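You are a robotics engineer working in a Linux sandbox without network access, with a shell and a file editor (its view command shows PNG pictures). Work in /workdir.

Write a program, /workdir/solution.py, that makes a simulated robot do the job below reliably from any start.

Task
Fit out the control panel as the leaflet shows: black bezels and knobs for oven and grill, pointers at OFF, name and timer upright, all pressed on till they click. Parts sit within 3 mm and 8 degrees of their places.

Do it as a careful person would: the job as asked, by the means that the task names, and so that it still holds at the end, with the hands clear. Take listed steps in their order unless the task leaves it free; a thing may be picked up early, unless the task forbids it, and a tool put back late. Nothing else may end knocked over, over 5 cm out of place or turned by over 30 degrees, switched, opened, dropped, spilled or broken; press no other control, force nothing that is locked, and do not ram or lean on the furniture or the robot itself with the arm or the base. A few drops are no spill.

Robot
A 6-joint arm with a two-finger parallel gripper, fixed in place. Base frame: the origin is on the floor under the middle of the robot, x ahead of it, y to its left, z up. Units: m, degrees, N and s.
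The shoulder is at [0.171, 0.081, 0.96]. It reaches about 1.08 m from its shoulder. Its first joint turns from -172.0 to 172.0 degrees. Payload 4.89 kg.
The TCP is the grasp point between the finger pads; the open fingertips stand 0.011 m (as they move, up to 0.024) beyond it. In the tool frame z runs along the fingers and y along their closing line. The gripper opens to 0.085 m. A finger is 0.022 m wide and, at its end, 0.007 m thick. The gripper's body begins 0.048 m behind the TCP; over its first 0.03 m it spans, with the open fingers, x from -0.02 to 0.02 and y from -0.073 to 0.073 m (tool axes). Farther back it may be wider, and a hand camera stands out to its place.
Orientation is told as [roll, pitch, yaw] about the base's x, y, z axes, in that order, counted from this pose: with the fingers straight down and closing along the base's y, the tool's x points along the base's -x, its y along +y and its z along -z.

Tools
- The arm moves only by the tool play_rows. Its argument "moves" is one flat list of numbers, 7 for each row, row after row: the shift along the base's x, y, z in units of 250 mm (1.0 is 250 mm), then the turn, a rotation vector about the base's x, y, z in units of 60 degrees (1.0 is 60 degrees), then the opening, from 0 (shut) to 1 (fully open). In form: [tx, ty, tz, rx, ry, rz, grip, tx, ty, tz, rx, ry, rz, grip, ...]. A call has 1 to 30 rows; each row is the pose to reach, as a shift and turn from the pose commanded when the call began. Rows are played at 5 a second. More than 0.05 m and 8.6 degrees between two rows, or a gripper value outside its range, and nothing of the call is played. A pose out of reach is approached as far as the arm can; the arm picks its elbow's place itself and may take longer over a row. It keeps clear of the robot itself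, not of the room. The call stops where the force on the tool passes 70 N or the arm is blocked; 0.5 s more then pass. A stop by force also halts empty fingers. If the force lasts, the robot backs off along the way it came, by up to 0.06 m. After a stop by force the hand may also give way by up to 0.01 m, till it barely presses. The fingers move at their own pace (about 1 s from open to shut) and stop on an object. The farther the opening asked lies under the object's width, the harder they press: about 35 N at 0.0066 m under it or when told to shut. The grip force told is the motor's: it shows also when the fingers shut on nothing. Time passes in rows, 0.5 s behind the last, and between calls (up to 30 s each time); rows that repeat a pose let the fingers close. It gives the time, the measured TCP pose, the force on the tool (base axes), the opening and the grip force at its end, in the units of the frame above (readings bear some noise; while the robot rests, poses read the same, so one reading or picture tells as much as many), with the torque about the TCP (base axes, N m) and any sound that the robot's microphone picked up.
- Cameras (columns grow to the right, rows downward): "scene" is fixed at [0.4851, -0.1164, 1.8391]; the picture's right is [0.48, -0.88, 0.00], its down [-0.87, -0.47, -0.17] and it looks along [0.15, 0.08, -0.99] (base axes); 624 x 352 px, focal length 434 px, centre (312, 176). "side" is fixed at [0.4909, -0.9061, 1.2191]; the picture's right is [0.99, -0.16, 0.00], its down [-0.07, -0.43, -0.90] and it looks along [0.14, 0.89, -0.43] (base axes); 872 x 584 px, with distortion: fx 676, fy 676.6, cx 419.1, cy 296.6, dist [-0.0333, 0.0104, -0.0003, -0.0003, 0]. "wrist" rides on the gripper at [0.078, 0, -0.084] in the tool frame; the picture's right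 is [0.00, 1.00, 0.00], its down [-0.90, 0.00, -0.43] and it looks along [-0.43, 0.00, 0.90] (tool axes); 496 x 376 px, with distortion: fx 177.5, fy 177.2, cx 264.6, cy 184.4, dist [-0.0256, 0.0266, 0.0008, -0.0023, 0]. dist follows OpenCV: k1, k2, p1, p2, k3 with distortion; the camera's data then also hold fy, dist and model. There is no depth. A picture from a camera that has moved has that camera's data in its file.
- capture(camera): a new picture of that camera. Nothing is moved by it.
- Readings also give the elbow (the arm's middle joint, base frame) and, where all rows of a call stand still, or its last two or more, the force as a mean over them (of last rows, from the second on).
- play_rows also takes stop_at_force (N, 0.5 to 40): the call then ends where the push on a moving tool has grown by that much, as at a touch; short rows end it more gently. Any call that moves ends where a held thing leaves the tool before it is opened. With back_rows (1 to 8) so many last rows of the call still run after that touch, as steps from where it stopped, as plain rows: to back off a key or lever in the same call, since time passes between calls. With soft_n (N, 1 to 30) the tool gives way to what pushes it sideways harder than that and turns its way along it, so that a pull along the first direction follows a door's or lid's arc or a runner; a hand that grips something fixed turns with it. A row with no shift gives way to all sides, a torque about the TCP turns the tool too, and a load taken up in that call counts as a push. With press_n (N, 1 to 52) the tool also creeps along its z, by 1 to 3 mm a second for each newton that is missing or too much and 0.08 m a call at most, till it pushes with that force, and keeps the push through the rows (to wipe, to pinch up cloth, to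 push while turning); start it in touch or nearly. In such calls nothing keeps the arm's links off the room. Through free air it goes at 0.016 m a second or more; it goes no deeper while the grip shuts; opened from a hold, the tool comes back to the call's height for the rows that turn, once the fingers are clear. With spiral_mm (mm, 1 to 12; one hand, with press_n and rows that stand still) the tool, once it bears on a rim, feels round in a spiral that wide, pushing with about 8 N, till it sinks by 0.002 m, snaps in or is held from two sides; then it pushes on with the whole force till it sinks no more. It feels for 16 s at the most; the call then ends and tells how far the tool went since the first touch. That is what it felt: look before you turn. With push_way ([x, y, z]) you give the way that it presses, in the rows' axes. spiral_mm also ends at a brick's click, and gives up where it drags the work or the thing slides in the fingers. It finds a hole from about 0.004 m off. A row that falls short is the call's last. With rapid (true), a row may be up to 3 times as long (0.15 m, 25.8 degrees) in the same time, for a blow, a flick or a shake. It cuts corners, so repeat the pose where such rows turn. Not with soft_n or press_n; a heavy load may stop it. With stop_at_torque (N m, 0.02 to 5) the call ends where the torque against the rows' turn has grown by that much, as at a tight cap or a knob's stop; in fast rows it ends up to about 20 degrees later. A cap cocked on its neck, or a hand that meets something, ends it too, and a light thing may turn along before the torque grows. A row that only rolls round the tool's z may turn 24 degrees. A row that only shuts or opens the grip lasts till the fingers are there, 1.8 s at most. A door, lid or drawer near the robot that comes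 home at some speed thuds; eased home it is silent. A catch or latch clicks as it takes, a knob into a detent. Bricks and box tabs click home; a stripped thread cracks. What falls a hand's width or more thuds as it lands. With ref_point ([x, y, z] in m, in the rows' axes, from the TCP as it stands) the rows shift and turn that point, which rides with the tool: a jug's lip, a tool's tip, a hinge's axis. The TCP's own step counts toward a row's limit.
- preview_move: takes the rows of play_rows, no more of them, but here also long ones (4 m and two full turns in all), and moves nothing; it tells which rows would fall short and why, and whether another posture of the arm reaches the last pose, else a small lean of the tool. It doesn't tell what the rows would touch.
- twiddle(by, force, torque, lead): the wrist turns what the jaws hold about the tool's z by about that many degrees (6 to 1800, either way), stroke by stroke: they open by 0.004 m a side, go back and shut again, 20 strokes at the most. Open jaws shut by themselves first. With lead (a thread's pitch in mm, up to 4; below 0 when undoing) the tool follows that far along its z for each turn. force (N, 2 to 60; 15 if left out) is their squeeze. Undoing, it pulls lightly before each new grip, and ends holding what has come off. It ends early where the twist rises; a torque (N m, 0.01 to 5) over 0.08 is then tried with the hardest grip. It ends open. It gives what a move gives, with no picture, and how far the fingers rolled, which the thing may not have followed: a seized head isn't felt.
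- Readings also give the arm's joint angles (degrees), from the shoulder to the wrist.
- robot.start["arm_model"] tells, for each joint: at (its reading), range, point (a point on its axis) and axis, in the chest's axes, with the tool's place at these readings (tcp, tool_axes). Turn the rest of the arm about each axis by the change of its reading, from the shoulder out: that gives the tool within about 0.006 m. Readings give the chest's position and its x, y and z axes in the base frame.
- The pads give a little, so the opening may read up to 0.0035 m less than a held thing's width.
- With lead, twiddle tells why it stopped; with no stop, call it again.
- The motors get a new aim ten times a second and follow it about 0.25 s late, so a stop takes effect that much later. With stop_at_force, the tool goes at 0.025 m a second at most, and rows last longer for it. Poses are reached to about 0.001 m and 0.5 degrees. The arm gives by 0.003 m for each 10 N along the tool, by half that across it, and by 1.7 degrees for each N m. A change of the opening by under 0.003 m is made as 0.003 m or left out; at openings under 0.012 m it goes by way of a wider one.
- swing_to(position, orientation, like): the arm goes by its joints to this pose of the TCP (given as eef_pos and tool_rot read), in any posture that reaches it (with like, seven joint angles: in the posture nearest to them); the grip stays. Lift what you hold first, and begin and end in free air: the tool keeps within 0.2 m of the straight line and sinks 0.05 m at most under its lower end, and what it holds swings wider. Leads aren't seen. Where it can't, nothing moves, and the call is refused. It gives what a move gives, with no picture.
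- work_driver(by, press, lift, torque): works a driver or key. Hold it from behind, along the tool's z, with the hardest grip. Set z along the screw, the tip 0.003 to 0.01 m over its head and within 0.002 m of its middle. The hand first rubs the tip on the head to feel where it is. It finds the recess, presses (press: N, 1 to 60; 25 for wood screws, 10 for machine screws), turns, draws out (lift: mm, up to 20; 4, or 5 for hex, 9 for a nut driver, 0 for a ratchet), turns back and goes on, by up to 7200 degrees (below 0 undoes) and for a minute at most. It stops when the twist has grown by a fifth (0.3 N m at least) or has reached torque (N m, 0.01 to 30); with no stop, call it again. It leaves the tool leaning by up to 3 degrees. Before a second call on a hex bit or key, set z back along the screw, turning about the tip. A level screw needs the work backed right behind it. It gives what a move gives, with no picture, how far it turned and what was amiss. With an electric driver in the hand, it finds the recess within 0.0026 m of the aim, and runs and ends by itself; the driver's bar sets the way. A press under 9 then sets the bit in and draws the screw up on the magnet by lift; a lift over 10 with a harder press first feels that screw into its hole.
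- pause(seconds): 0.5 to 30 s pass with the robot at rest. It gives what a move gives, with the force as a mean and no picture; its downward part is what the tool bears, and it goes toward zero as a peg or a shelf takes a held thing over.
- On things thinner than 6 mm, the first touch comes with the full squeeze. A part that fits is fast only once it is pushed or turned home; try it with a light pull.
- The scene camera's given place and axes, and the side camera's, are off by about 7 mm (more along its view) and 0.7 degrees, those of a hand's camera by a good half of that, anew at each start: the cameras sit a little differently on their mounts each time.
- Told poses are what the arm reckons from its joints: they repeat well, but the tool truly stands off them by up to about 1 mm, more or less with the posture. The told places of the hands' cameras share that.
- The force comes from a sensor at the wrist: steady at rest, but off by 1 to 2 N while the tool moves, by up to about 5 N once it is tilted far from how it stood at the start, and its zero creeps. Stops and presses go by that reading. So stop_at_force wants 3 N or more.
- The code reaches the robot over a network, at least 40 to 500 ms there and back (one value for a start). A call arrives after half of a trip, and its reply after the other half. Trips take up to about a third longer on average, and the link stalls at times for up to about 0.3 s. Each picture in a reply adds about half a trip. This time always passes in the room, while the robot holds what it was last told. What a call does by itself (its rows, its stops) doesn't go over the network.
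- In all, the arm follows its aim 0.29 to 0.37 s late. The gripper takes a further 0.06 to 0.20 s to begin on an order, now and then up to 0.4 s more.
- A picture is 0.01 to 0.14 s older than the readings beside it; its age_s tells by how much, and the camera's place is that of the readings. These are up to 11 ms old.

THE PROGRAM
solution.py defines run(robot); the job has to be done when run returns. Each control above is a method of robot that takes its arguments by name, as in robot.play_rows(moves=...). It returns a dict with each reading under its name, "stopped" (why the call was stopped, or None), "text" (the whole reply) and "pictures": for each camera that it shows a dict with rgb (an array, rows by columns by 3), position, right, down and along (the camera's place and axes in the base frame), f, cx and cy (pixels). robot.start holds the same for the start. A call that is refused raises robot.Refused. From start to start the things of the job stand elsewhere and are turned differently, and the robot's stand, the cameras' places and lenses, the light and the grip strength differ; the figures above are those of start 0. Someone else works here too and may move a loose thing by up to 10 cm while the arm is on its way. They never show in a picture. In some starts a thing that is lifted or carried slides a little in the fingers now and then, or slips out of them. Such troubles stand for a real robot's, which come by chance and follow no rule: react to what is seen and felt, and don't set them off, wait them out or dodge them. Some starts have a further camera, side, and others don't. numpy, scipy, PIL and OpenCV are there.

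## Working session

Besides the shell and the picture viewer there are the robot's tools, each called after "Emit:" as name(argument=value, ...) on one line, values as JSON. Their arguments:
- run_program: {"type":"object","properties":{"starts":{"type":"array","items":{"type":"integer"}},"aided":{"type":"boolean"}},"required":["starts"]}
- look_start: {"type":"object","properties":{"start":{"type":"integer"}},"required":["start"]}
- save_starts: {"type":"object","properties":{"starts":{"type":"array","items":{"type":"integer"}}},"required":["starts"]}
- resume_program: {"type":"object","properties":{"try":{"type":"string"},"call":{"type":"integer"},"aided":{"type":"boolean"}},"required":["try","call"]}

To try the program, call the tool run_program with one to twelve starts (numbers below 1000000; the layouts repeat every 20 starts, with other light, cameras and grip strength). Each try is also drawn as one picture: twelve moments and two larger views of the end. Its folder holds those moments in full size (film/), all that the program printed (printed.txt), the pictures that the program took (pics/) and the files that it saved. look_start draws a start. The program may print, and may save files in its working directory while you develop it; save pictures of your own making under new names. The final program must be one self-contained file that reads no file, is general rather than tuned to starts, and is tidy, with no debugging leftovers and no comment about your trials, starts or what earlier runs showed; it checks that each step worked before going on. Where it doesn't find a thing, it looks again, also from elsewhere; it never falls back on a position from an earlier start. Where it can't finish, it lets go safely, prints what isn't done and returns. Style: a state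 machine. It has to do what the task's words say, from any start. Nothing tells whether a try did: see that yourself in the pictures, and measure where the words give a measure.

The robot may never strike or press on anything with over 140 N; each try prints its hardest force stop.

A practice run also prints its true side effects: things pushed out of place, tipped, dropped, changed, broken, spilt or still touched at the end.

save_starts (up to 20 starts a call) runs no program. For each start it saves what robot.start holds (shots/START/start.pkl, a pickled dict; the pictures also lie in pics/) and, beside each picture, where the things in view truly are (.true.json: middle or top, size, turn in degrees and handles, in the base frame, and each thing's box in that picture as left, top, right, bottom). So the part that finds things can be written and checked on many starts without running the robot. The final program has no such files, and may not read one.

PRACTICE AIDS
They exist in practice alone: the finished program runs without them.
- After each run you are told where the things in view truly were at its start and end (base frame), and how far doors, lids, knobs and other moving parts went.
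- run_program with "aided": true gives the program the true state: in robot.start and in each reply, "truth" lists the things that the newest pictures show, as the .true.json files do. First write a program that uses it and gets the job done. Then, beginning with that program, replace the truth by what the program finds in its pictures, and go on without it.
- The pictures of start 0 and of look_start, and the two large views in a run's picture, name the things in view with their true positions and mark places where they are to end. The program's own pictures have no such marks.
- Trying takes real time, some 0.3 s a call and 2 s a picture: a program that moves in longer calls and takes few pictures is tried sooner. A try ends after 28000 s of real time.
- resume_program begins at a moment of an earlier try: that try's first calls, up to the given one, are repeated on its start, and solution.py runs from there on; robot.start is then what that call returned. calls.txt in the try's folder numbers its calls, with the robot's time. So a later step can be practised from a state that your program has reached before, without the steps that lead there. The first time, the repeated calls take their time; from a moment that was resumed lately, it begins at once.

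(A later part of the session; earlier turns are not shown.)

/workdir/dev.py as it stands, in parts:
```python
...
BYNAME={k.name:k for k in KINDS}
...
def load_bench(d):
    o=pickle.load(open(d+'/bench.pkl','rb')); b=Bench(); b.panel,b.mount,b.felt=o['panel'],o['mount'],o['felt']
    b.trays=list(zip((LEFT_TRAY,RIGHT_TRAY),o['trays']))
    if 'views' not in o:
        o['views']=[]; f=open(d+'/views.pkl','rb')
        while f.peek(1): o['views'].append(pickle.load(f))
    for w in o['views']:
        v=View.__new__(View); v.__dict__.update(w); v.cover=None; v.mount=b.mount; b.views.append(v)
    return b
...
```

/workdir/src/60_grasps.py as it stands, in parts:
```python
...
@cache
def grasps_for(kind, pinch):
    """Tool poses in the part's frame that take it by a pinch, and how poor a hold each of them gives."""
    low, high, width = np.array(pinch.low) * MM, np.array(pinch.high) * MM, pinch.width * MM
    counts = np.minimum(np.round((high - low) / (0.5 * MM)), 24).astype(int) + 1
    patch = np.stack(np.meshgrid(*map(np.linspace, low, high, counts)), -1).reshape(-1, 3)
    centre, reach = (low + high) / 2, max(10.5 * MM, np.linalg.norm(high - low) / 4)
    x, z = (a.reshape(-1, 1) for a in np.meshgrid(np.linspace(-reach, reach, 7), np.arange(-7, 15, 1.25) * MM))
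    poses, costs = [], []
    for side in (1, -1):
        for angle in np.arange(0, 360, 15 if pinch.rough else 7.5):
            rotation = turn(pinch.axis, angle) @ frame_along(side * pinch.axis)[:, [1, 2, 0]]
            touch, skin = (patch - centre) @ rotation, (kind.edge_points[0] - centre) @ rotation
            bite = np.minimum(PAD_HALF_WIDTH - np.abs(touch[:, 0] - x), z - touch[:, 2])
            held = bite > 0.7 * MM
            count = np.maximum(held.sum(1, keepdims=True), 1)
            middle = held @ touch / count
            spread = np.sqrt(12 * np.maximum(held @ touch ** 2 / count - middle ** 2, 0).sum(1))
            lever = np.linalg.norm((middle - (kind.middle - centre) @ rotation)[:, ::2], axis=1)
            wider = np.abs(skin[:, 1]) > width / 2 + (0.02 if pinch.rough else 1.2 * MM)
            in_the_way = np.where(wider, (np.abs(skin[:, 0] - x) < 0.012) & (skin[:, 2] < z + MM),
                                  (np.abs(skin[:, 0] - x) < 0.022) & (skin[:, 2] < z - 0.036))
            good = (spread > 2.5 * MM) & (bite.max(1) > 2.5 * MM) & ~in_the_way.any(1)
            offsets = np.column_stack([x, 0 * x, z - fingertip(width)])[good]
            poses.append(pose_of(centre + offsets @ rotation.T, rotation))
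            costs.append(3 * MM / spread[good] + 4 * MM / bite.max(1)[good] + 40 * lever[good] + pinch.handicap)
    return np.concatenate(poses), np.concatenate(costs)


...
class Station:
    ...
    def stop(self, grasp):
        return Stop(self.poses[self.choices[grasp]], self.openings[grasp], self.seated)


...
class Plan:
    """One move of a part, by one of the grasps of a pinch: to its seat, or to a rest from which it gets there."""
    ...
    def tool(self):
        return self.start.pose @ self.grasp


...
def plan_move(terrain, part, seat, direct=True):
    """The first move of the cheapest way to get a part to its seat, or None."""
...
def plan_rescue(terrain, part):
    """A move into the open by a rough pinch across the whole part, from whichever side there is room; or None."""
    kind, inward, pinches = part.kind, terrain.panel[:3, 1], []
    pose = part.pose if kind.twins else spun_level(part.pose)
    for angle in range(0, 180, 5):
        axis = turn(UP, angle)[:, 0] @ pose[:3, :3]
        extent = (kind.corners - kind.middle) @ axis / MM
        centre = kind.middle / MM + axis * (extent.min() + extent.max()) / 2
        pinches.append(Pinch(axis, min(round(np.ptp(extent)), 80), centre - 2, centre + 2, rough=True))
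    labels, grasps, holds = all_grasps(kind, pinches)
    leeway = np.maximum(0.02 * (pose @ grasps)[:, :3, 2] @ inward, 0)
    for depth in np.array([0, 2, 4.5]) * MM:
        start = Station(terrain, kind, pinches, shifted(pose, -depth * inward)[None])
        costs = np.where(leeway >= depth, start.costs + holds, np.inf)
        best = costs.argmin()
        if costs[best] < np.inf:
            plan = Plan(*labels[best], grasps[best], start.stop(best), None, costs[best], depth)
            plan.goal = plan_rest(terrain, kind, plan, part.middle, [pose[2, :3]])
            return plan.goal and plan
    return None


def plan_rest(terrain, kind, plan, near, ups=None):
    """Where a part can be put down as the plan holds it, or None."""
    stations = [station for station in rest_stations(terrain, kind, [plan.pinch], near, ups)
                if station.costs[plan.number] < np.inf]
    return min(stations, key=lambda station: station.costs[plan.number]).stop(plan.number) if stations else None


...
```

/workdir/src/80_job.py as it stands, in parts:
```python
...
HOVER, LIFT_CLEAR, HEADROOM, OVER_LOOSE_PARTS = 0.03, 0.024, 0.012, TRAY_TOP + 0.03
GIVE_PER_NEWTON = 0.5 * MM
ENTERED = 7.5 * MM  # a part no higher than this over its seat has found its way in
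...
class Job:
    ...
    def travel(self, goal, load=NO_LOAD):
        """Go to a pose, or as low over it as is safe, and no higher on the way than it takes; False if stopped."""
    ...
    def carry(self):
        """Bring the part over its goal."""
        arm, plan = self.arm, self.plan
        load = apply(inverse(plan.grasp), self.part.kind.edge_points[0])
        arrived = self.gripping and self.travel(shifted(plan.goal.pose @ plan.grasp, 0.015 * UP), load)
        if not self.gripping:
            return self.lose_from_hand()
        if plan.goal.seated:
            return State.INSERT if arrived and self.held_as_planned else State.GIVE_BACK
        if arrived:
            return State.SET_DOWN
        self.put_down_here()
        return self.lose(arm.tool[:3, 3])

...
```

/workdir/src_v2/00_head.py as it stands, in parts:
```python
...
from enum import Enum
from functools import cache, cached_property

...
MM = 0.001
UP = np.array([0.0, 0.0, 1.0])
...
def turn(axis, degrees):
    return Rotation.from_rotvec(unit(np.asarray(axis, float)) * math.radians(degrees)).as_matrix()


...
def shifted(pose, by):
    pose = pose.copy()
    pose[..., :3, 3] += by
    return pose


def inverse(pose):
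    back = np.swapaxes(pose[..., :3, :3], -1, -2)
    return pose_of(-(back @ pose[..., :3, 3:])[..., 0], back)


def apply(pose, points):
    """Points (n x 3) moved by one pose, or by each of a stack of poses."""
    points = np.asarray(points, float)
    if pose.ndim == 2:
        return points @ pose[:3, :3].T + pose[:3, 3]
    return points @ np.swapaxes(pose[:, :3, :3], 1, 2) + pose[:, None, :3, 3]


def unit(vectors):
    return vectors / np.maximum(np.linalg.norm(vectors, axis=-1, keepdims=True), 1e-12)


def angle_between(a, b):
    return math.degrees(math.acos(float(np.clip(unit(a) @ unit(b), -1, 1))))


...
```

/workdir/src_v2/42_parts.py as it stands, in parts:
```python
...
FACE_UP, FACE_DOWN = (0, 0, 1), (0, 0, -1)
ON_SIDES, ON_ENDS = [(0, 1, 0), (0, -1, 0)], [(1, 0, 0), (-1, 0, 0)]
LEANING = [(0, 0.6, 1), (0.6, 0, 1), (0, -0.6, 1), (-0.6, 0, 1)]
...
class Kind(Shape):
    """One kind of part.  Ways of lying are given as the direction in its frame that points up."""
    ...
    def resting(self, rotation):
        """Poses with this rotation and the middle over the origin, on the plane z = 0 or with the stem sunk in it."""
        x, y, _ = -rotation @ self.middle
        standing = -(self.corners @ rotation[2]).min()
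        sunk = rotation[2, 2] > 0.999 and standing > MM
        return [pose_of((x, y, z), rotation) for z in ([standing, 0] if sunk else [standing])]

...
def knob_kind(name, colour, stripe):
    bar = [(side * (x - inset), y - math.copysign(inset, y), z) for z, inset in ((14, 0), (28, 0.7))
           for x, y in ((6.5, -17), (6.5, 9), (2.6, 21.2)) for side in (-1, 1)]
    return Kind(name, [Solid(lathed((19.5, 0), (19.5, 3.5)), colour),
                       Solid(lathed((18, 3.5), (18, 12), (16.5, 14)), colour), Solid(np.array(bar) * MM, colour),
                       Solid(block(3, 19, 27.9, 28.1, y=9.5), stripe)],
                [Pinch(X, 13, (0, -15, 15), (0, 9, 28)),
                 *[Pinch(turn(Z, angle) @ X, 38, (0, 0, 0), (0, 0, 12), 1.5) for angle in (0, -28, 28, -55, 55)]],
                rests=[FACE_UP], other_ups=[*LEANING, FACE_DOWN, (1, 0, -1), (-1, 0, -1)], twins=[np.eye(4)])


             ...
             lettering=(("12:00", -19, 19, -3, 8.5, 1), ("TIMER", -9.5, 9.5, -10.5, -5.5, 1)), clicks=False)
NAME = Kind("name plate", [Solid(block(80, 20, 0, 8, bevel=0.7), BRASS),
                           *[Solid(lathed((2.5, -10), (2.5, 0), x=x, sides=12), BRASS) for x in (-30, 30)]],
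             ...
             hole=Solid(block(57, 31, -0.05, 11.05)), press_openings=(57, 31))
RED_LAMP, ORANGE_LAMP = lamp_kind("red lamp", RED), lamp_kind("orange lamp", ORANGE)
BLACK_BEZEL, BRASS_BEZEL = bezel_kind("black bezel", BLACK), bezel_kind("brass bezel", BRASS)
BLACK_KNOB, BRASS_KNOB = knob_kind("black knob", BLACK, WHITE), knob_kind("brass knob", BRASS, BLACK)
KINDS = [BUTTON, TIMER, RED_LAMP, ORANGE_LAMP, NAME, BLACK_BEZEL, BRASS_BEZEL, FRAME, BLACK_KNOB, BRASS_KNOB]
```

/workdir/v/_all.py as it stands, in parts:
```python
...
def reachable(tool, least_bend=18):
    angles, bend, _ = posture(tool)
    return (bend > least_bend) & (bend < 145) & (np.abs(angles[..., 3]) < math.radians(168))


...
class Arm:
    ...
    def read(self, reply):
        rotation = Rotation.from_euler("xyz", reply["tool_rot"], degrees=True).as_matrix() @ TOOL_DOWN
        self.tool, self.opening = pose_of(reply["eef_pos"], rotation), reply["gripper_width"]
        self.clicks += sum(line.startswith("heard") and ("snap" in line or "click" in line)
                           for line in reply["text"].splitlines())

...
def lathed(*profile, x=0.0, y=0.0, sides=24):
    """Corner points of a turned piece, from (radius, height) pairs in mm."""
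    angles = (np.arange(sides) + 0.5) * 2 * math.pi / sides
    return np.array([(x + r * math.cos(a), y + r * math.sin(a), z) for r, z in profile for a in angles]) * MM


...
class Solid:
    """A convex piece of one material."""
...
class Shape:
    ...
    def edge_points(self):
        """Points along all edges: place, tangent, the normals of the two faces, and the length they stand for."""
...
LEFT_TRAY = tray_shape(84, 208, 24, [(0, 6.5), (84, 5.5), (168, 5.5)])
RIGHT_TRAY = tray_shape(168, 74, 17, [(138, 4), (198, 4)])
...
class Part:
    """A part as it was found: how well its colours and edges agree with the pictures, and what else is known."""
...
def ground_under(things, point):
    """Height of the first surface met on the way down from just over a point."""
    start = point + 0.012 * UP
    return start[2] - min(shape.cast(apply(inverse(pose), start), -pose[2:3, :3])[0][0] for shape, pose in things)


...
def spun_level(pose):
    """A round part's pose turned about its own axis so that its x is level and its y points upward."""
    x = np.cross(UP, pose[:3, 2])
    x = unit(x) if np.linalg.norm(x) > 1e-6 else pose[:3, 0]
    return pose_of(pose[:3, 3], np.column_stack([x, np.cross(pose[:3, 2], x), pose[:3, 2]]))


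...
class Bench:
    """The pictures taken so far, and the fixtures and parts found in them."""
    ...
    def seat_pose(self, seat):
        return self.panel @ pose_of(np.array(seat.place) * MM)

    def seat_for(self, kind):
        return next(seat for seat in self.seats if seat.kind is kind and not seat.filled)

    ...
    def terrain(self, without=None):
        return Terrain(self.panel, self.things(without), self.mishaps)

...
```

```bash
cd /workdir; cat dev_hooks.py; cat build.sh; cat src/45_fixtures.py src/47_colours.py
```

```text
import time, pickle, resource
_T = dict(t=0, n=0, k=0)
def _f(x):
    if isinstance(x, (np.ndarray, list, tuple)): return '(' + ' '.join(_f(v) for v in x) + ')'
    if isinstance(x, (float, np.floating)): return f'{x:.2f}' if abs(x) < 1 else f'{x:.1f}'
    return str(x)
_LOG = []
def dev_note(*a):
    open('log.txt', 'a').write('    ' + ' '.join(_f(x) for x in a) + '\n')
def dev_call(arm, poses, options, reply):
    _T['t'] = reply['time_s']; _T['n'] += 1
    heard = [l for l in reply['text'].splitlines() if l.startswith('heard')]
    dev_note('call', len(poses), {k: v for k, v in options.items() if k != 'push_way'} or '', 'err', (arm.tool[:3, 3] - poses[-1][:3, 3]) / MM, gap(arm.tool, poses[-1])[1], 'F', reply['force'], 'w', arm.opening / MM, str(reply['stopped'] or '')[:150], *heard)
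    if 'spiral_mm' in options: dev_note(reply['text'][:400].replace('\n', ' | '))
def dev_state(job):
    s = f"{_T['t']:.0f}s cpu{time.process_time():.0f} {job.state.name} {job.seat or ''}"
    if job.state is State.GRASP:
        pl = job.plan; g = pl.goal.pose @ pl.grasp
        s += f" pinch{job.part.kind.pinches.index(pl.pinch) if pl.pinch in job.part.kind.pinches else 'RESCUE'} cost{pl.cost:.1f} lean{angle_between(pl.tool[:3,2],-UP):.0f}>{angle_between(g[:3,2],-UP):.0f} open{pl.start.opening*1000:.0f} " + (f"rise{(pl.goal.pose[2,3]-job.bench.seat_pose(job.seat)[2,3])*1000:.1f}" if pl.goal.seated else 'REST')
    if job.state in (State.INSPECT, State.LOOK): s += f" rss{resource.getrusage(0).ru_maxrss//1024}"
    open('log.txt', 'a').write(s + '\n')
    if job.state in (State.SEARCH, State.SURVEY, State.GIVE_BACK, State.LEAVE): print(s.replace(' mm along the panel', ''))
    if job.state is State.CHOOSE and not _T.get('dumped') == job.surveys:
        _T['dumped'] = job.surveys
        for q in job.bench.loose: dev_note('found', q.kind.name, q.middle * 1000, angle_between(q.pose[:3, 2], UP), q.colour, q.edges, q.level, q.legible)
def _draw(cu, items, zoom=3):
    im = cv2.resize(np.clip(cu.colours, 0, 255).astype(np.uint8), None, fx=zoom, fy=zoom, interpolation=cv2.INTER_CUBIC)
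    for shape, pose, col in items:
        a = shape.seen_from(pose, cu.eyes); pts = shape.aspects[0][a] @ pose[:3, :3].T + pose[:3, 3]
        px, _, ok = cu.locate(cu.matrices, pts)
        for p in px[ok]:
            x, y = np.round((p + 0.5) * zoom - 0.5).astype(int); im[max(y, 0):y + 2, max(x, 0):x + 2] = col
    return np.hstack(np.split(im, len(cu.eyes)))
def _save(name, im):
    _T['k'] += 1; n = f"d{_T['k']:03d}_{name.replace(' ', '_')}.png"; cv2.imwrite(n, np.ascontiguousarray(im[..., ::-1])); return n
def _truth(view, q):
    best = None
    for t in (view.truth.get('things', []) if isinstance(view.truth, dict) else view.truth or []):
        d = np.array(t['centre']) - q.middle
        if q.kind.name.split()[0] in t['name'] and q.kind.name.split()[-1] in t['name'] and (best is None or np.linalg.norm(d) < np.linalg.norm(best[0])): best = (d, t)
    if best and np.linalg.norm(best[0]) < 0.03:
        return ['TRUE d', best[0] / MM, 'tool', best[0] @ view.tool[:3, :3] / MM, 'tilt', best[1]['tilt'], 'yaw', best[1]['yaw'], 'exp yaw', yaw_of(q.pose)]
    return []
def dev_part(job, q):
    b = job.bench
    cu = Closeup(best_views(b.views[q.first_view:], q.middle, b.fixtures), q.middle, q.kind.radius + 0.012, b.things(q), b.felt)
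    dev_note('part', q.kind.name, q.middle * 1000, 'tilt', angle_between(q.pose[:3, 2], UP), 'yaw', yaw_of(q.pose), q.colour, q.edges, q.level, q.legible, _save('look_' + q.kind.name, _draw(cu, [(q.kind, q.pose, (0, 255, 255))], 2)), *_truth(b.views[-1], q))
def run(robot):
    job = Job(robot)
    try:
        job.run()
    finally:
        b = job.bench
        pickle.dump(dict(panel=b.panel, mount=b.mount, trays=[p for _, p in b.trays], felt=b.felt), open('bench.pkl', 'wb'))
        with open('views.pkl', 'wb') as f:
            for w in b.views: pickle.dump({k: v for k, v in w.__dict__.items() if k != 'cover'}, f)
    print('undone', [str(s) for s in b.seats if not s.filled], 'tries', [s.tries for s in b.seats], 'rss', resource.getrusage(0).ru_maxrss // 1024)
cd /workdir
if [ "$1" = final ]; then cat src/[0-9]*.py | grep -v '# DEV$' > solution.py; else cat src/[0-9]*.py dev_hooks.py > solution.py; fi
python3 -c "import ast;ast.parse(open('/workdir/solution.py').read())"; wc -l solution.py


# ---------------------------------------------------------------- fixtures

TRAY_SIZE, FELT_SIZE = (0.416, 0.156), (0.410, 0.150)
RACK_ROW, RACK_HEIGHT = 39 * MM, 12 * MM


def tray_shape(rack_x, rack_length, rack_width, holes):
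    return Shape(Solid(block(*np.divide(TRAY_SIZE, MM), -12, -0.2), WOOD),
                 Solid(block(*np.divide(FELT_SIZE, MM), -0.2, 0), FELT),
                 Solid(block(rack_length, rack_width, 0, RACK_HEIGHT / MM, rack_x, RACK_ROW / MM), WOOD),
                 *[Solid(lathed((r, 11), (r, 12.1), x=x, y=RACK_ROW / MM, sides=8), BLACK) for x, r in holes])


TABLE = Shape(Solid(block(800, 1600, -20, 0, x=400), WOOD))
LEFT_TRAY = tray_shape(84, 208, 24, [(0, 6.5), (84, 5.5), (168, 5.5)])
RIGHT_TRAY = tray_shape(168, 74, 17, [(138, 4), (198, 4)])
PANEL = Shape(Solid(block(*np.divide(PANEL_SIZE, MM), -8, 0), ENAMEL), Solid(block(586, 128, -38, -8), WOOD),
              *[Solid(lathed((r, 0), (r, top), x=x, y=SPINDLE_ROW / MM, sides=12))
                for x in SPINDLES / MM for r, top in ((10.5, 5), (4.2, 22))],
              *[Solid(lathed((r, -1), (r, top), x=x, y=y, sides=12), colour) for x, y, r, top, colour in (
                  (190, 50, 13, 0.1, ORANGE), (260, 50, 13, 0.1, RED), (190, 50, 7, 0.2, BLACK), (260, 50, 7, 0.2, BLACK),
                  (*BUTTON_HOLE, 6.5, 0.1, WHITE), (-150, 50, 4, 0.1, BLACK), (-90, 50, 4, 0.1, BLACK))],
              Solid(block(60, 34, -1, 0.1, *TIMER_POCKET)),
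              *[Solid(block(2 * a + 2, 2 * b + 2, -1, 0.1, x, y)) for x, y, a, b in np.vstack([PRINT, LONG_PRINT]) / MM])
# The room behind the panel in which the leaflet leans.
LEAFLET = Shape(Solid(np.array([(x, y, z) for x in (-330, 330) for y, z in ((76, -38), (216, 262), (400, -38))]) * MM))


def render(things, eye, rays):
    """Distance along each ray of a grid to the nearest of some (shape, pose), and the material met."""
    distance, material = np.full(rays.shape[:2], 99, np.float32), np.full(rays.shape[:2], KNOWN, np.uint8)
    basis = np.linalg.inv(np.column_stack([rays[0, 1] - rays[0, 0], rays[1, 0] - rays[0, 0], rays[0, 0]]))
    for shape, pose in things:
        for solid in shape.solids:
            corners = (apply(pose, solid.points) - eye) @ basis.T
            pixels = corners[:, :2] / np.maximum(corners[:, 2:], 1e-3)
            low, high = np.clip([pixels.min(0), pixels.max(0) + 2], 0, distance.shape[::-1]).astype(int)
            if corners[:, 2].max() > 0 and (low < high).all():
                window = np.s_[low[1]:high[1], low[0]:high[0]]
                reach, met = shape.cast(apply(inverse(pose), eye), rays[window] @ pose[:3, :3], [solid])
                nearer = reach < distance[window]
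                distance[window][nearer] = reach[nearer]
                material[window][nearer] = KNOWN if shape.loose else met[nearer]
    return distance, material


def greenness(r, g, b):
    return np.minimum(g - r + 0.03, g - b - 0.01) / 0.03


def felt_colour(views, trays):
    """The colour in which the felt shows, which tells the brightness and cast of the hand's camera."""
    samples = [view.sample(plane_grid(pose, 0.2, 0.07, 0.005)) for view in views for _, pose in trays]
    colours = np.vstack([colours[seen] for colours, seen in samples]).astype(np.float32)
    return np.median(colours[greenness(*colours.T / (colours.sum(1) + 1)) > 0.5], axis=0)


def find_trays(views, panel):
    """The two trays as (shape, pose), or as many of them as show."""
    trays = []
    for shape, side in ((LEFT_TRAY, -1), (RIGHT_TRAY, 1)):
        grid = plane_grid(flat_pose(*apply(panel, (side * 0.25, -0.22, 0))[:2], TRAY_TOP, 0), 0.24, 0.36, 4 * MM)
        yaws = yaw_of(panel) + np.arange(-30, 31, 1.5)
        pose, score = find_rectangle(colour_evidence(views, grid, greenness), grid, FELT_SIZE, yaws, 0.025)
        if score > 0.35:
            grid = plane_grid(pose_of(pose[:3, 3]), 0.2, 0.24, MM)
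            yaws = yaw_of(pose) + np.arange(-1.5, 1.6, 0.25)
            pose, _ = find_rectangle(colour_evidence(views, grid, greenness), grid, FELT_SIZE, yaws, 7 * MM)
            trays.append((shape, pose))
    return trays


# ---------------------------------------------------------------- colours

# Each material as Gaussians (share, mean, spread) over the tones() of its colours.
SWATCHES = [
    (BRASS, 0.03, (0.45, -0.79, -0.72), (0.154, 0.213, 0.21)),
    (BRASS, 0.14, (0.39, -0.40, -0.54), (0.175, 0.171, 0.19)),
    (BRASS, 0.20, (0.49, -0.24, -0.29), (0.116, 0.181, 0.21)),
    (BRASS, 0.25, (0.42, -0.12, -0.01), (0.054, 0.077, 0.21)),
    (BRASS, 0.26, (0.33, -0.09, 0.43), (0.054, 0.066, 0.21)),
    (BRASS, 0.12, (0.16, 0.06, 0.72), (0.058, 0.145, 0.18)),
    (BLACK, 0.09, (0.16, 0.01, -1.42), (0.179, 0.103, 0.31)),
    (BLACK, 0.26, (0.29, 0.19, -0.96), (0.111, 0.092, 0.50)),
    (BLACK, 0.40, (0.21, 0.31, -0.58), (0.045, 0.047, 0.38)),
    (BLACK, 0.25, (0.41, -0.06, -0.55), (0.072, 0.179, 0.33)),
    (WHITE, 0.09, (0.32, 0.22, -0.09), (0.076, 0.058, 0.22)),
    (WHITE, 0.91, (0.18, 0.27, 0.64), (0.042, 0.040, 0.18)),
    (RED, 0.35, (1.70, 1.43, -1.17), (0.116, 0.149, 0.24)),
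    (RED, 0.39, (1.40, 1.06, -1.05), (0.156, 0.259, 0.33)),
    (RED, 0.26, (0.93, 0.91, -0.35), (0.177, 0.240, 0.33)),
    (ORANGE, 0.10, (0.79, -0.83, -0.46), (0.056, 0.252, 0.19)),
    (ORANGE, 0.47, (0.70, -0.77, -0.02), (0.050, 0.426, 0.22)),
    (ORANGE, 0.43, (0.59, -0.19, 0.22), (0.070, 0.260, 0.15)),
    (WOOD, 0.02, (0.67, -0.30, -0.94), (0.062, 0.156, 0.20)),
    (WOOD, 0.03, (0.51, -0.02, -0.61), (0.069, 0.113, 0.22)),
    (WOOD, 0.34, (0.45, 0.16, -0.02), (0.040, 0.054, 0.21)),
    (WOOD, 0.61, (0.42, 0.10, 0.25), (0.042, 0.055, 0.15)),
    (FELT, 0.07, (0.04, 0.02, -0.43), (0.045, 0.047, 0.25)),
    (FELT, 0.93, (0.00, 0.00, -0.03), (0.031, 0.035, 0.16)),
    (ENAMEL, 0.10, (0.15, 0.25, -0.65), (0.061, 0.041, 0.20)),
    (ENAMEL, 0.55, (0.03, 0.27, -0.17), (0.045, 0.036, 0.17)),
    (ENAMEL, 0.35, (0.09, 0.30, 0.03), (0.050, 0.036, 0.27)),
]
GLARE = (0.13, 0.15, 0.8)
TONE_LOW, TONE_STEP, TONE_CELLS = np.array([-0.4, -2.0, -2.4]), np.array([0.025, 0.03, 0.1]), (88, 128, 38)


def tones(colours, felt):
    """Redness, pallor and lightness of colours, relative to the colour of the trays' felt."""
    red, green, blue = np.moveaxis(np.log((colours + 8) / np.float32(felt + 8)), -1, 0)
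    return np.stack([red - green, red + blue - 2 * green, green], -1)


@cache
def likelihoods():
    """How likely each cell of tones is for each material."""
    cells = TONE_LOW + TONE_STEP * (np.indices(TONE_CELLS).reshape(3, -1).T + 0.5)
    table = np.zeros((len(cells), KNOWN), np.float32)
    for material, share, mean, spread in SWATCHES:
        table[:, material] += share * np.exp(-0.5 * (((cells - mean) / spread) ** 2).sum(1)) / np.prod(spread) / 15.75
    return table


def part_evidence(colours, ground, felt):
    """From -1 to 1 for each material of the parts: whether the pixels show it rather than the ground expected."""
    tone = tones(colours, felt)
    glaring_wood = (ground == WOOD) & (colours[..., 0] > 250) & (colours[..., 2] < 180) & (tone[..., 2] < 0.62)
    tone[colours.min(-1) > 235] = GLARE
    cell = np.clip((tone - TONE_LOW) / TONE_STEP, 0, np.subtract(TONE_CELLS, 1)).astype(np.int32)
    likely = likelihoods()[np.ravel_multi_index(np.moveaxis(cell, -1, 0), TONE_CELLS)]
    usual = np.take_along_axis(likely, np.minimum(ground, ENAMEL)[..., None], -1)
    usual += 0.1 * likely[..., WOOD:].sum(-1, keepdims=True)
    odds = np.log((likely[..., :WOOD] + 0.02) / (usual + 0.1 * likely[..., :WOOD].max(-1, keepdims=True) + 0.02))
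    return np.clip(odds / 2, -1, 1) * ((ground != KNOWN) & ~glaring_wood)[..., None]
```

```bash
cd /workdir; rm -rf src_v3; cp -r src src_v3; python3 - <<'EOF'
import re
def sub(f,a,b):
    s=open(f).read(); assert s.count(a)==1,(f,a,s.count(a)); open(f,'w').write(s.replace(a,b))
sub('src/00_head.py','from functools import cache, cached_property','from functools import cache, cached_property, lru_cache')
sub('src/60_grasps.py','@cache\ndef grasps_for','@lru_cache(90)\ndef grasps_for')
sub('src/60_grasps.py','''    """A move into the open by a rough pinch across the whole part, from whichever side there is room; or None."""
    kind, inward, pinches = part.kind, terrain.panel[:3, 1], []
    pose = part.pose if kind.twins else spun_level(part.pose)
''','''    """A move into the open by a rough pinch across the whole part, from whichever side there is room,
    that turns it as far as may be toward the nearest of its rests; or None."""
    kind, inward, pinches = part.kind, terrain.panel[:3, 1], []
    pose = part.pose if kind.twins else spun_level(part.pose)
    rest = max(unit(np.array(kind.rests, float)), key=pose[2, :3].dot)
''')
sub('src/60_grasps.py','''start.costs + holds, np.inf)
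        best = costs.argmin()
        if costs[best] < np.inf:
            plan = Plan(*labels[best], grasps[best], start.stop(best), None, costs[best], depth)
            plan.goal = plan_rest(terrain, kind, plan, part.middle, [pose[2, :3]])
            return plan.goal and plan
''','''start.costs + holds + 3 * grasps[:, :3, 2] @ rest, np.inf)
        best = costs.argmin()
        if costs[best] < np.inf:
            plan = Plan(*labels[best], grasps[best], start.stop(best), None, costs[best], depth)
            ups = [turn(plan.pinch.axis, angle) @ pose[2, :3] for angle in range(-105, 106, 15)]
            for up in sorted(ups, key=rest.dot, reverse=True):
                plan.goal = plan_rest(terrain, kind, plan, part.middle, [up])
                if plan.goal:
                    return plan
''')
sub('src/42_parts.py','''                rests=[FACE_UP], other_ups=[*LEANING, FACE_DOWN, (1, 0, -1), (-1, 0, -1)], twins=[np.eye(4)])''',
'''                rests=[FACE_UP], twins=[np.eye(4)],
                other_ups=[*LEANING, *ON_SIDES, FACE_DOWN, *[(x, y, z) for x in (-1, 1) for y, z in toppled]])''')
sub('src/42_parts.py','''for side in (-1, 1)]
    return Kind(name, [Solid(lathed((19.5''','''for side in (-1, 1)]
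    toppled = [(0, -0.7), (1, -0.3), (-1, -0.3)]
    return Kind(name, [Solid(lathed((19.5''')
sub('src/80_job.py','''        """Bring the part over its goal."""
        arm, plan = self.arm, self.plan
        load = apply(inverse(plan.grasp), self.part.kind.edge_points[0])
        arrived = self.gripping and self.travel(shifted(plan.goal.pose @ plan.grasp, 0.015 * UP), load)
''','''        """Bring the part away from the table's front edge, and then over its goal."""
        arm, plan, panel = self.arm, self.plan, self.bench.panel
        load = apply(inverse(plan.grasp), self.part.kind.edge_points[0])
        inward = CARRYING_LANE - apply(inverse(panel), arm.tool[:3, 3])[1]
        stops = [shifted(arm.tool, inward * panel[:3, 1]), shifted(plan.goal.pose @ plan.grasp, 0.015 * UP)]
        stops = stops if inward > 0.02 and reachable(stops[0]) else stops[1:]
        arrived = all(self.gripping and self.travel(stop, load) for stop in stops)
''')
sub('src/80_job.py','''GIVE_PER_NEWTON =''','''CARRYING_LANE = -0.16  # y in the panel's frame: over the back of the trays
GIVE_PER_NEWTON =''')
EOF
export OMP_NUM_THREADS=1 OPENBLAS_NUM_THREADS=1
for r in 63 76 49 67; do python3 - <<EOF
from dev import *
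o=pickle.load(open('runs/012_start$r/bench.pkl','rb')); print(o['panel'][:2,3].round(3),[apply(inverse(o['panel']),t[:3,3]).round(3) for t in o['trays']])
EOF
done
cat > t32.py <<'EOF'
from dev import *
# from arbitrary attitudes in the open: follow the plans to the seat
def bench_of(d):
    o=pickle.load(open(d+'/bench.pkl','rb')); b=Bench(); b.panel=o['panel']; b.trays=list(zip((LEFT_TRAY,RIGHT_TRAY),o['trays'])); return b
def settle(k,pose):
    # tip over by steepest descent of the centre's height
    c=np.array({'button':(0,0,4.4),'red lamp':(0,0,3.4),'brass knob':(0,0,10.7),'name plate':(0,0,3.7)}.get(k.name,k.middle/MM))*MM
    C=k.corners-c; d=pose[2,:3].copy(); h=lambda d:-(d@C.T).min(-1); rng=np.random.default_rng(0)
    for s in np.r_[[0.06]*60,0.06*0.9**np.arange(40)]:
        T=unit(d+s*unit(rng.normal(size=(200,3)))); b=h(T).argmin()
        if h(T[b])<h(d): d=T[b]
    w=pose[:3,:3]@d; R=(turn(np.cross(w,UP),angle_between(w,UP)) if angle_between(w,UP)>0.01 else np.eye(3))@pose[:3,:3]
    m=apply(pose,k.middle); return R,m
b=bench_of('runs/'+sys.argv[1]); rng=np.random.default_rng(int(sys.argv[2])); k=BYNAME[sys.argv[3]]
for s in b.seats: s.filled=s.step<b.seat_for(k).step if s.kind is not k else False
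t=b.terrain(); seat=b.seat_pose(b.seat_for(k))
for i in range(int(sys.argv[4])):
    tr=b.trays[rng.integers(2)][1]; m=apply(tr,(rng.uniform(-0.15,0.1),rng.uniform(-0.05,-0.02),0))
    pose=shifted(k.resting(Rotation.random(random_state=rng).as_matrix())[0],m); out=''
    for step in range(6):
        R,m=settle(k,pose); pose=shifted(k.resting(R)[0],(m[0],m[1],ground_under(b.fixtures,np.array([m[0],m[1],0.752]))))
        t0=time.time(); q=Part(k,pose); pl=plan_move(t,q,seat)
        out+=f' | up{pose[2,:3].round(1)}'
        if pl is None: out+=' NONE'; break
        g=pl.goal.pose@pl.grasp
        out+=f" p{k.pinches.index(pl.pinch) if pl.pinch in k.pinches else 'R'} c{pl.cost:.1f} l{angle_between(pl.tool[:3,2],-UP):.0f}>{angle_between(g[:3,2],-UP):.0f} t{angle_between(pl.goal.pose[:3,2],UP):.0f} {time.time()-t0:.0f}s"
        if pl.goal.seated: out+=' OK'; break
        pose=pl.goal.pose
    print(out,flush=True)
EOF
python3 t32.py 012_start63 0 'brass knob' 14 > v/o1.txt & python3 t32.py 012_start76 1 'brass knob' 14 > v/o2.txt; wait; cat v/o1.txt v/o2.txt
```

```text
[ 0.837 -0.073] [array([-0.238, -0.194, -0.026]), array([ 0.217, -0.205, -0.026])]
[ 0.985 -0.046] [array([-0.201, -0.201, -0.026]), array([ 0.25 , -0.198, -0.026])]
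[ 0.814 -0.102] [array([-0.214, -0.183, -0.026]), array([ 0.244, -0.176, -0.026])]
[ 0.841 -0.013] [array([-0.215, -0.212, -0.026]), array([ 0.235, -0.198, -0.026])]
 | up[-0.  0.  1.] p0 c1.0 l0>0 t0 1s OK
 | up[-0.8 -0.  -0.6] pR c1.0 l52>53 t22 6s | up[-0. -0.  1.] p0 c0.9 l0>0 t0 1s OK
 | up[ 0. -0.  1.] p0 c1.0 l0>0 t0 1s OK
 | up[-0.8  0.  -0.6] pR c1.1 l52>53 t22 6s | up[ 0. -0.  1.] p0 c0.9 l0>0 t0 0s OK
 | up[-0.8  0.  -0.6] pR c1.1 l51>54 t27 5s | up[ 0. -0.  1.] p0 c0.9 l0>0 t0 0s OK
 | up[ 0.8 -0.  -0.6] pR c1.1 l52>53 t22 6s | up[-0. -0.  1.] p0 c0.9 l0>0 t0 1s OK
 | up[ 0.8 -0.  -0.6] pR c1.1 l52>53 t22 6s | up[0. 0. 1.] p0 c0.9 l0>0 t0 1s OK
 | up[ 0.8  0.  -0.6] pR c1.1 l52>53 t22 6s | up[0. 0. 1.] p0 c0.9 l0>0 t0 1s OK
 | up[0. 0. 1.] p0 c0.9 l0>0 t0 1s OK
 | up[-0.  0. -1.] pR c3.6 l45>45 t90 7s | up[-0.   1.  -0.1] p0 c4.7 l45>53 t0 3s | up[0. 0. 1.] p0 c0.9 l0>0 t0 0s OK
 | up[ 0.8 -0.  -0.6] pR c1.1 l52>53 t22 6s | up[ 0. -0.  1.] p0 c0.9 l0>0 t0 1s OK
 | up[ 0.   1.  -0.1] p0 c4.7 l45>53 t0 3s | up[0. 0. 1.] p0 c0.9 l0>0 t0 0s OK
 | up[ 0. -0.  1.] p0 c1.0 l0>0 t0 0s OK
 | up[ 0.8 -0.  -0.6] pR c1.0 l52>53 t22 5s | up[ 0. -0.  1.] p0 c0.9 l0>0 t0 1s OK
 | up[-0.   1.  -0.1] p0 c4.7 l52>45 t0 3s | up[0. 0. 1.] p0 c0.9 l0>0 t0 0s OK
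 | up[-0. -0.  1.] p0 c0.9 l0>0 t0 0s OK
 | up[ 0. -0.  1.] p0 c1.0 l0>0 t0 0s OK
 | up[0. 0. 1.] p0 c1.0 l0>0 t0 0s OK
 | up[ 0.8 -0.  -0.6] pR c1.0 l52>53 t22 6s | up[0. 0. 1.] p0 c0.9 l0>0 t0 0s OK
 | up[ 0. -0.  1.] p0 c0.9 l0>0 t0 0s OK
 | up[ 0.  0. -1.] pR c3.7 l45>45 t90 7s | up[-0.8 -0.  -0.6] pR c1.3 l37>53 t37 6s | up[ 0. -0.  1.] p0 c0.9 l0>0 t0 0s OK
 | up[ 0.8 -0.  -0.6] pR c1.0 l52>53 t22 6s | up[ 0. -0.  1.] p0 c0.9 l0>0 t0 0s OK
 | up[ 0.8 -0.  -0.6] pR c1.1 l52>53 t22 6s | up[-0. -0.  1.] p0 c0.9 l0>0 t0 0s OK
 | up[-0.   1.  -0.1] p0 c4.8 l52>45 t0 2s | up[0. 0. 1.] p0 c0.9 l0>0 t0 0s OK
 | up[-0.8 -0.  -0.6] pR c1.0 l52>53 t22 5s | up[ 0. -0.  1.] p0 c1.0 l0>0 t0 0s OK
 | up[ 0.8  0.  -0.6] pR c1.0 l52>53 t22 5s | up[-0. -0.  1.] p0 c1.0 l0>0 t0 0s OK
 | up[ 0.8 -0.  -0.6] pR c1.0 l52>53 t22 5s | up[0. 0. 1.] p0 c0.9 l0>0 t0 0s OK
 | up[ 0. -0.  1.] p0 c1.0 l0>0 t0 0s OK
```

```bash
cd /workdir; export OMP_NUM_THREADS=1 OPENBLAS_NUM_THREADS=1
(for k in 'red lamp' 'timer' 'brass bezel'; do echo $k; python3 t32.py 012_start76 2 "$k" 9; done > v/o1.txt) & (for k in 'button' 'name plate' 'timer frame'; do echo $k; python3 t32.py 012_start76 3 "$k" 9; done > v/o2.txt); wait; cat v/o1.txt v/o2.txt | sed 's/  */ /g'
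```

```text
red lamp
 | up[-0.5 0.5 -0.8] p0 c7.2 l35>15 t90 2s | up[0. 1. 0.] p0 c4.3 l52>38 t0 1s OK
 | up[ 0.6 -0.2 -0.8] p0 c7.2 l35>15 t90 1s | up[0. 1. 0.] p0 c4.3 l52>38 t0 1s OK
 | up[-0.7 -0.7 -0. ] p0 c4.2 l53>38 t0 1s OK
 | up[-0.9 -0.2 0.4] p0 c2.6 l19>45 t0 1s OK
 | up[-0.5 -0.9 -0.2] p0 c5.7 l54>45 t0 1s OK
 | up[-0. -0.9 0.4] p0 c2.6 l19>45 t0 1s OK
 | up[ 1. -0. -0.2] p0 c5.7 l54>45 t0 1s OK
 | up[ 0. 1. -0.2] p0 c5.7 l54>45 t0 1s OK
 | up[ 0.3 0.1 -1. ] p0 c8.0 l20>52 t90 1s | up[0. 1. 0.] p0 c4.2 l52>38 t0 1s OK
timer
 | up[-0. 0. -1.] p1 c6.5 l45>45 t90 13s | up[ 0. -1. 0.] p1 c3.1 l37>53 t0 0s OK
 | up[ 0. -0. -1.] p1 c6.5 l45>45 t90 14s | up[ 0. -1. 0.] p1 c3.1 l37>53 t0 0s OK
 | up[-0. -1. 0.] p1 c3.1 l37>53 t0 0s OK
 | up[-0. -0. 1.] p1 c1.5 l15>15 t0 0s OK
 | up[ 0. -1. -0.] p1 c3.1 l38>53 t0 0s OK
 | up[-0. -0. 1.] p1 c1.5 l15>15 t0 0s OK
 | up[1. 0. 0.] p0 c4.7 l45>45 t0 13s | up[0. 0. 1.] p1 c1.5 l15>15 t0 0s OK
 | up[ 0. 1. -0.] p1 c4.9 l45>45 t0 15s | up[0. 0. 1.] p1 c1.5 l15>15 t0 0s OK
 | up[ 0. 0. -1.] p1 c6.6 l45>45 t90 15s | up[ 0. -1. 0.] p1 c3.1 l37>53 t0 0s OK
brass bezel
 | up[ 0. -0. -1.] pR c4.2 l0>60 t120 7s | up[-0. 0. -1.] pR c4.2 l0>60 t120 5s | up[ 0. 0. -1.] pR c4.2 l0>60 t120 6s | up[ 0. 0. -1.] pR c4.2 l0>60 t120 6s | up[ 0. -0. -1.] pR c4.2 l0>60 t120 6s | up[ 0. -0. -1.] pR c4.2 l0>60 t120 6s
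 | up[-0. -0. -1.] pR c4.2 l0>60 t120 6s | up[ 0. -0. -1.] pR c4.2 l0>60 t120 6s | up[ 0. -0. -1.] pR c4.2 l0>60 t120 6s | up[-0. 0. -1.] pR c4.2 l0>60 t120 5s | up[ 0. 0. -1.] pR c4.2 l0>60 t120 6s | up[ 0. 0. -1.] pR c4.2 l0>60 t120 7s
 | up[-0.6 -0.8 -0. ] p0 c3.2 l45>45 t0 1s OK
 | up[-0. 0. 1.] p0 c1.4 l0>0 t0 1s OK
 | up[-0. -0. -1.] pR c4.2 l0>60 t120 6s | up[ 0. -0. -1.] pR c4.2 l0>60 t120 6s | up[-0. -0. -1.] pR c4.2 l0>60 t120 7s | up[-0. 0. -1.] pR c4.2 l0>60 t120 6s | up[-0. -0. -1.] pR c4.2 l0>60 t120 8s | up[-0. 0. -1.] pR c4.2 l0>60 t120 7s
 | up[-0. -0. 1.] p0 c1.4 l0>0 t0 1s OK
 | up[-0. 0. -1.] pR c4.2 l0>60 t120 8s | up[-0. 0. -1.] pR c4.2 l0>60 t120 7s | up[-0. -0. -1.] pR c4.2 l0>60 t120 7s | up[-0. 0. -1.] pR c4.2 l0>60 t120 6s | up[ 0. 0. -1.] pR c4.2 l0>60 t120 6s | up[ 0. -0. -1.] pR c4.2 l0>45 t135 7s
 | up[ 0. -0. -1.] pR c4.2 l0>45 t135 7s | up[ 0. -0. -1.] pR c4.2 l0>60 t120 5s | up[ 0. -0. -1.] pR c4.2 l0>60 t120 5s | up[-0. 0. -1.] pR c4.2 l0>60 t120 6s | up[-0. -0. -1.] pR c4.2 l0>60 t120 5s | up[ 0. -0. -1.] pR c4.2 l0>60 t120 5s
 | up[-0. -0. -1.] pR c4.2 l0>45 t135 7s | up[-0. -0. -1.] pR c4.2 l0>60 t120 6s | up[ 0. -0. -1.] pR c4.2 l0>60 t120 6s | up[ 0. -0. -1.] pR c4.2 l0>60 t120 6s | up[-0. -0. -1.] pR c4.2 l0>60 t120 6s | up[ 0. -0. -1.] pR c4.2 l0>45 t135 6s
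button
 | up[-0.4 0.7 0.6] p0 c1.9 l25>30 t0 2s OK
 | up[ 0. -0. -1.] p0 c7.8 l53>38 t90 4s | up[ 0. 1. -0.2] p0 c4.3 l54>45 t0 1s OK
 | up[ 0.6 -0.6 0.6] p0 c1.9 l25>30 t0 2s OK
 | up[ 0.5 0.9 -0.2] p0 c4.3 l54>45 t0 2s OK
 | up[ 0.5 0.9 -0.2] p0 c4.3 l54>45 t0 2s OK
 | up[-0. 0. -1.] p0 c7.8 l53>38 t90 5s | up[ 0. 1. -0.2] p0 c4.3 l54>45 t0 2s OK
 | up[ 0. -0. -1.] p0 c7.8 l38>52 t90 5s | up[ 0. 1. -0.2] p0 c4.3 l46>52 t0 2s OK
 | up[ 1. -0.3 -0.2] p0 c4.3 l54>45 t0 2s OK
 | up[ 0.7 -0.4 0.6] p0 c1.9 l25>30 t0 2s OK
name plate
 | up[0. 0.8 0.6] p1 c4.0 l25>30 t0 7s | up[0. 0. 1.] p1 c1.6 l15>15 t0 0s OK
 | up[-0. -0. -1.] p1 c7.5 l60>30 t90 6s | up[ 0. -1. 0.] p1 c3.3 l45>45 t0 0s OK
 | up[-0. -0.8 0.6] p1 c2.0 l25>30 t0 0s OK
 | up[0. 1. 0.] p1 c5.0 l45>45 t0 6s | up[0. 0. 1.] p1 c1.6 l15>15 t0 0s OK
 | up[-0. 0. -1.] p1 c7.5 l45>45 t90 7s | up[ 0. -1. 0.] p1 c3.3 l45>45 t0 0s OK
 | up[-0. 0. -1.] p1 c7.5 l45>45 t90 7s | up[ 0. -1. 0.] p1 c3.3 l45>45 t0 0s OK
 | up[ 0. -0. -1.] p1 c7.6 l60>30 t90 7s | up[ 0. -1. 0.] p1 c3.3 l45>45 t0 0s OK
 | up[-0. 0. -1.] p1 c7.5 l45>45 t90 7s | up[ 0. -1. 0.] p1 c3.3 l45>45 t0 0s OK
 | up[-0. -0.8 0.6] p1 c2.0 l25>30 t0 0s OK
timer frame
 | up[-0. -0. 1.] p1 c1.2 l15>15 t0 0s OK
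 | up[-0. 0. -1.] pR c4.0 l0>60 t120 5s | up[-0. -0. -1.] pR c4.0 l0>60 t120 5s | up[-0. 0. -1.] pR c4.0 l0>60 t120 5s | up[ 0. -0. -1.] pR c4.0 l0>60 t120 4s | up[ 0. -0. -1.] pR c4.0 l0>60 t120 5s | up[-0. -0. -1.] pR c4.0 l0>60 t120 4s
 | up[0. 0. 1.] p1 c1.2 l15>15 t0 0s OK
 | up[ 0. -0. -1.] pR c4.0 l0>60 t120 5s | up[ 0. -0. -1.] pR c4.0 l0>60 t120 5s | up[ 0. 0. -1.] pR c4.0 l0>60 t120 4s | up[ 0. -0. -1.] pR c4.0 l0>60 t120 4s | up[-0. -0. -1.] pR c4.0 l0>60 t120 4s | up[ 0. -0. -1.] pR c4.0 l0>60 t120 5s
 | up[-0. -0. -1.] pR c4.0 l0>60 t120 6s | up[-0. 0. -1.] pR c4.0 l0>60 t120 4s | up[ 0. -0. -1.] pR c4.0 l0>60 t120 4s | up[ 0. -0. -1.] pR c4.0 l0>60 t120 4s | up[ 0. 0. -1.] pR c4.0 l0>60 t120 4s | up[-0. 0. -1.] pR c4.0 l0>60 t120 4s
 | up[-0. -0. -1.] pR c4.0 l0>60 t120 4s | up[ 0. -0. -1.] pR c4.0 l0>60 t120 7s | up[-0. -0. -1.] pR c4.0 l0>60 t120 4s | up[-0. -0. -1.] pR c4.0 l0>60 t120 4s | up[-0. 0. -1.] pR c4.0 l0>60 t120 6s | up[-0. -0. -1.] pR c4.0 l0>60 t120 4s
 | up[ 0. 0. -1.] pR c4.0 l0>60 t120 4s | up[-0. -0. -1.] pR c4.0 l0>60 t120 5s | up[-0. 0. -1.] pR c4.0 l0>60 t120 4s | up[-0. 0. -1.] pR c4.0 l0>60 t120 3s | up[-0. 0. -1.] pR c4.0 l0>60 t120 3s | up[ 0. -0. -1.] pR c4.0 l0>60 t120 3s
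 | up[ 0. -0. -1.] pR c4.0 l0>60 t120 4s | up[ 0. 0. -1.] pR c4.0 l0>60 t120 4s | up[-0. -0. -1.] pR c4.0 l0>60 t120 3s | up[-0. 0. -1.] pR c4.0 l0>60 t120 4s | up[-0. -0. -1.] pR c4.0 l0>60 t120 4s | up[-0. -0. -1.] pR c4.0 l0>60 t120 4s
 | up[ 0. -0. 1.] p1 c1.2 l15>15 t0 0s OK
```

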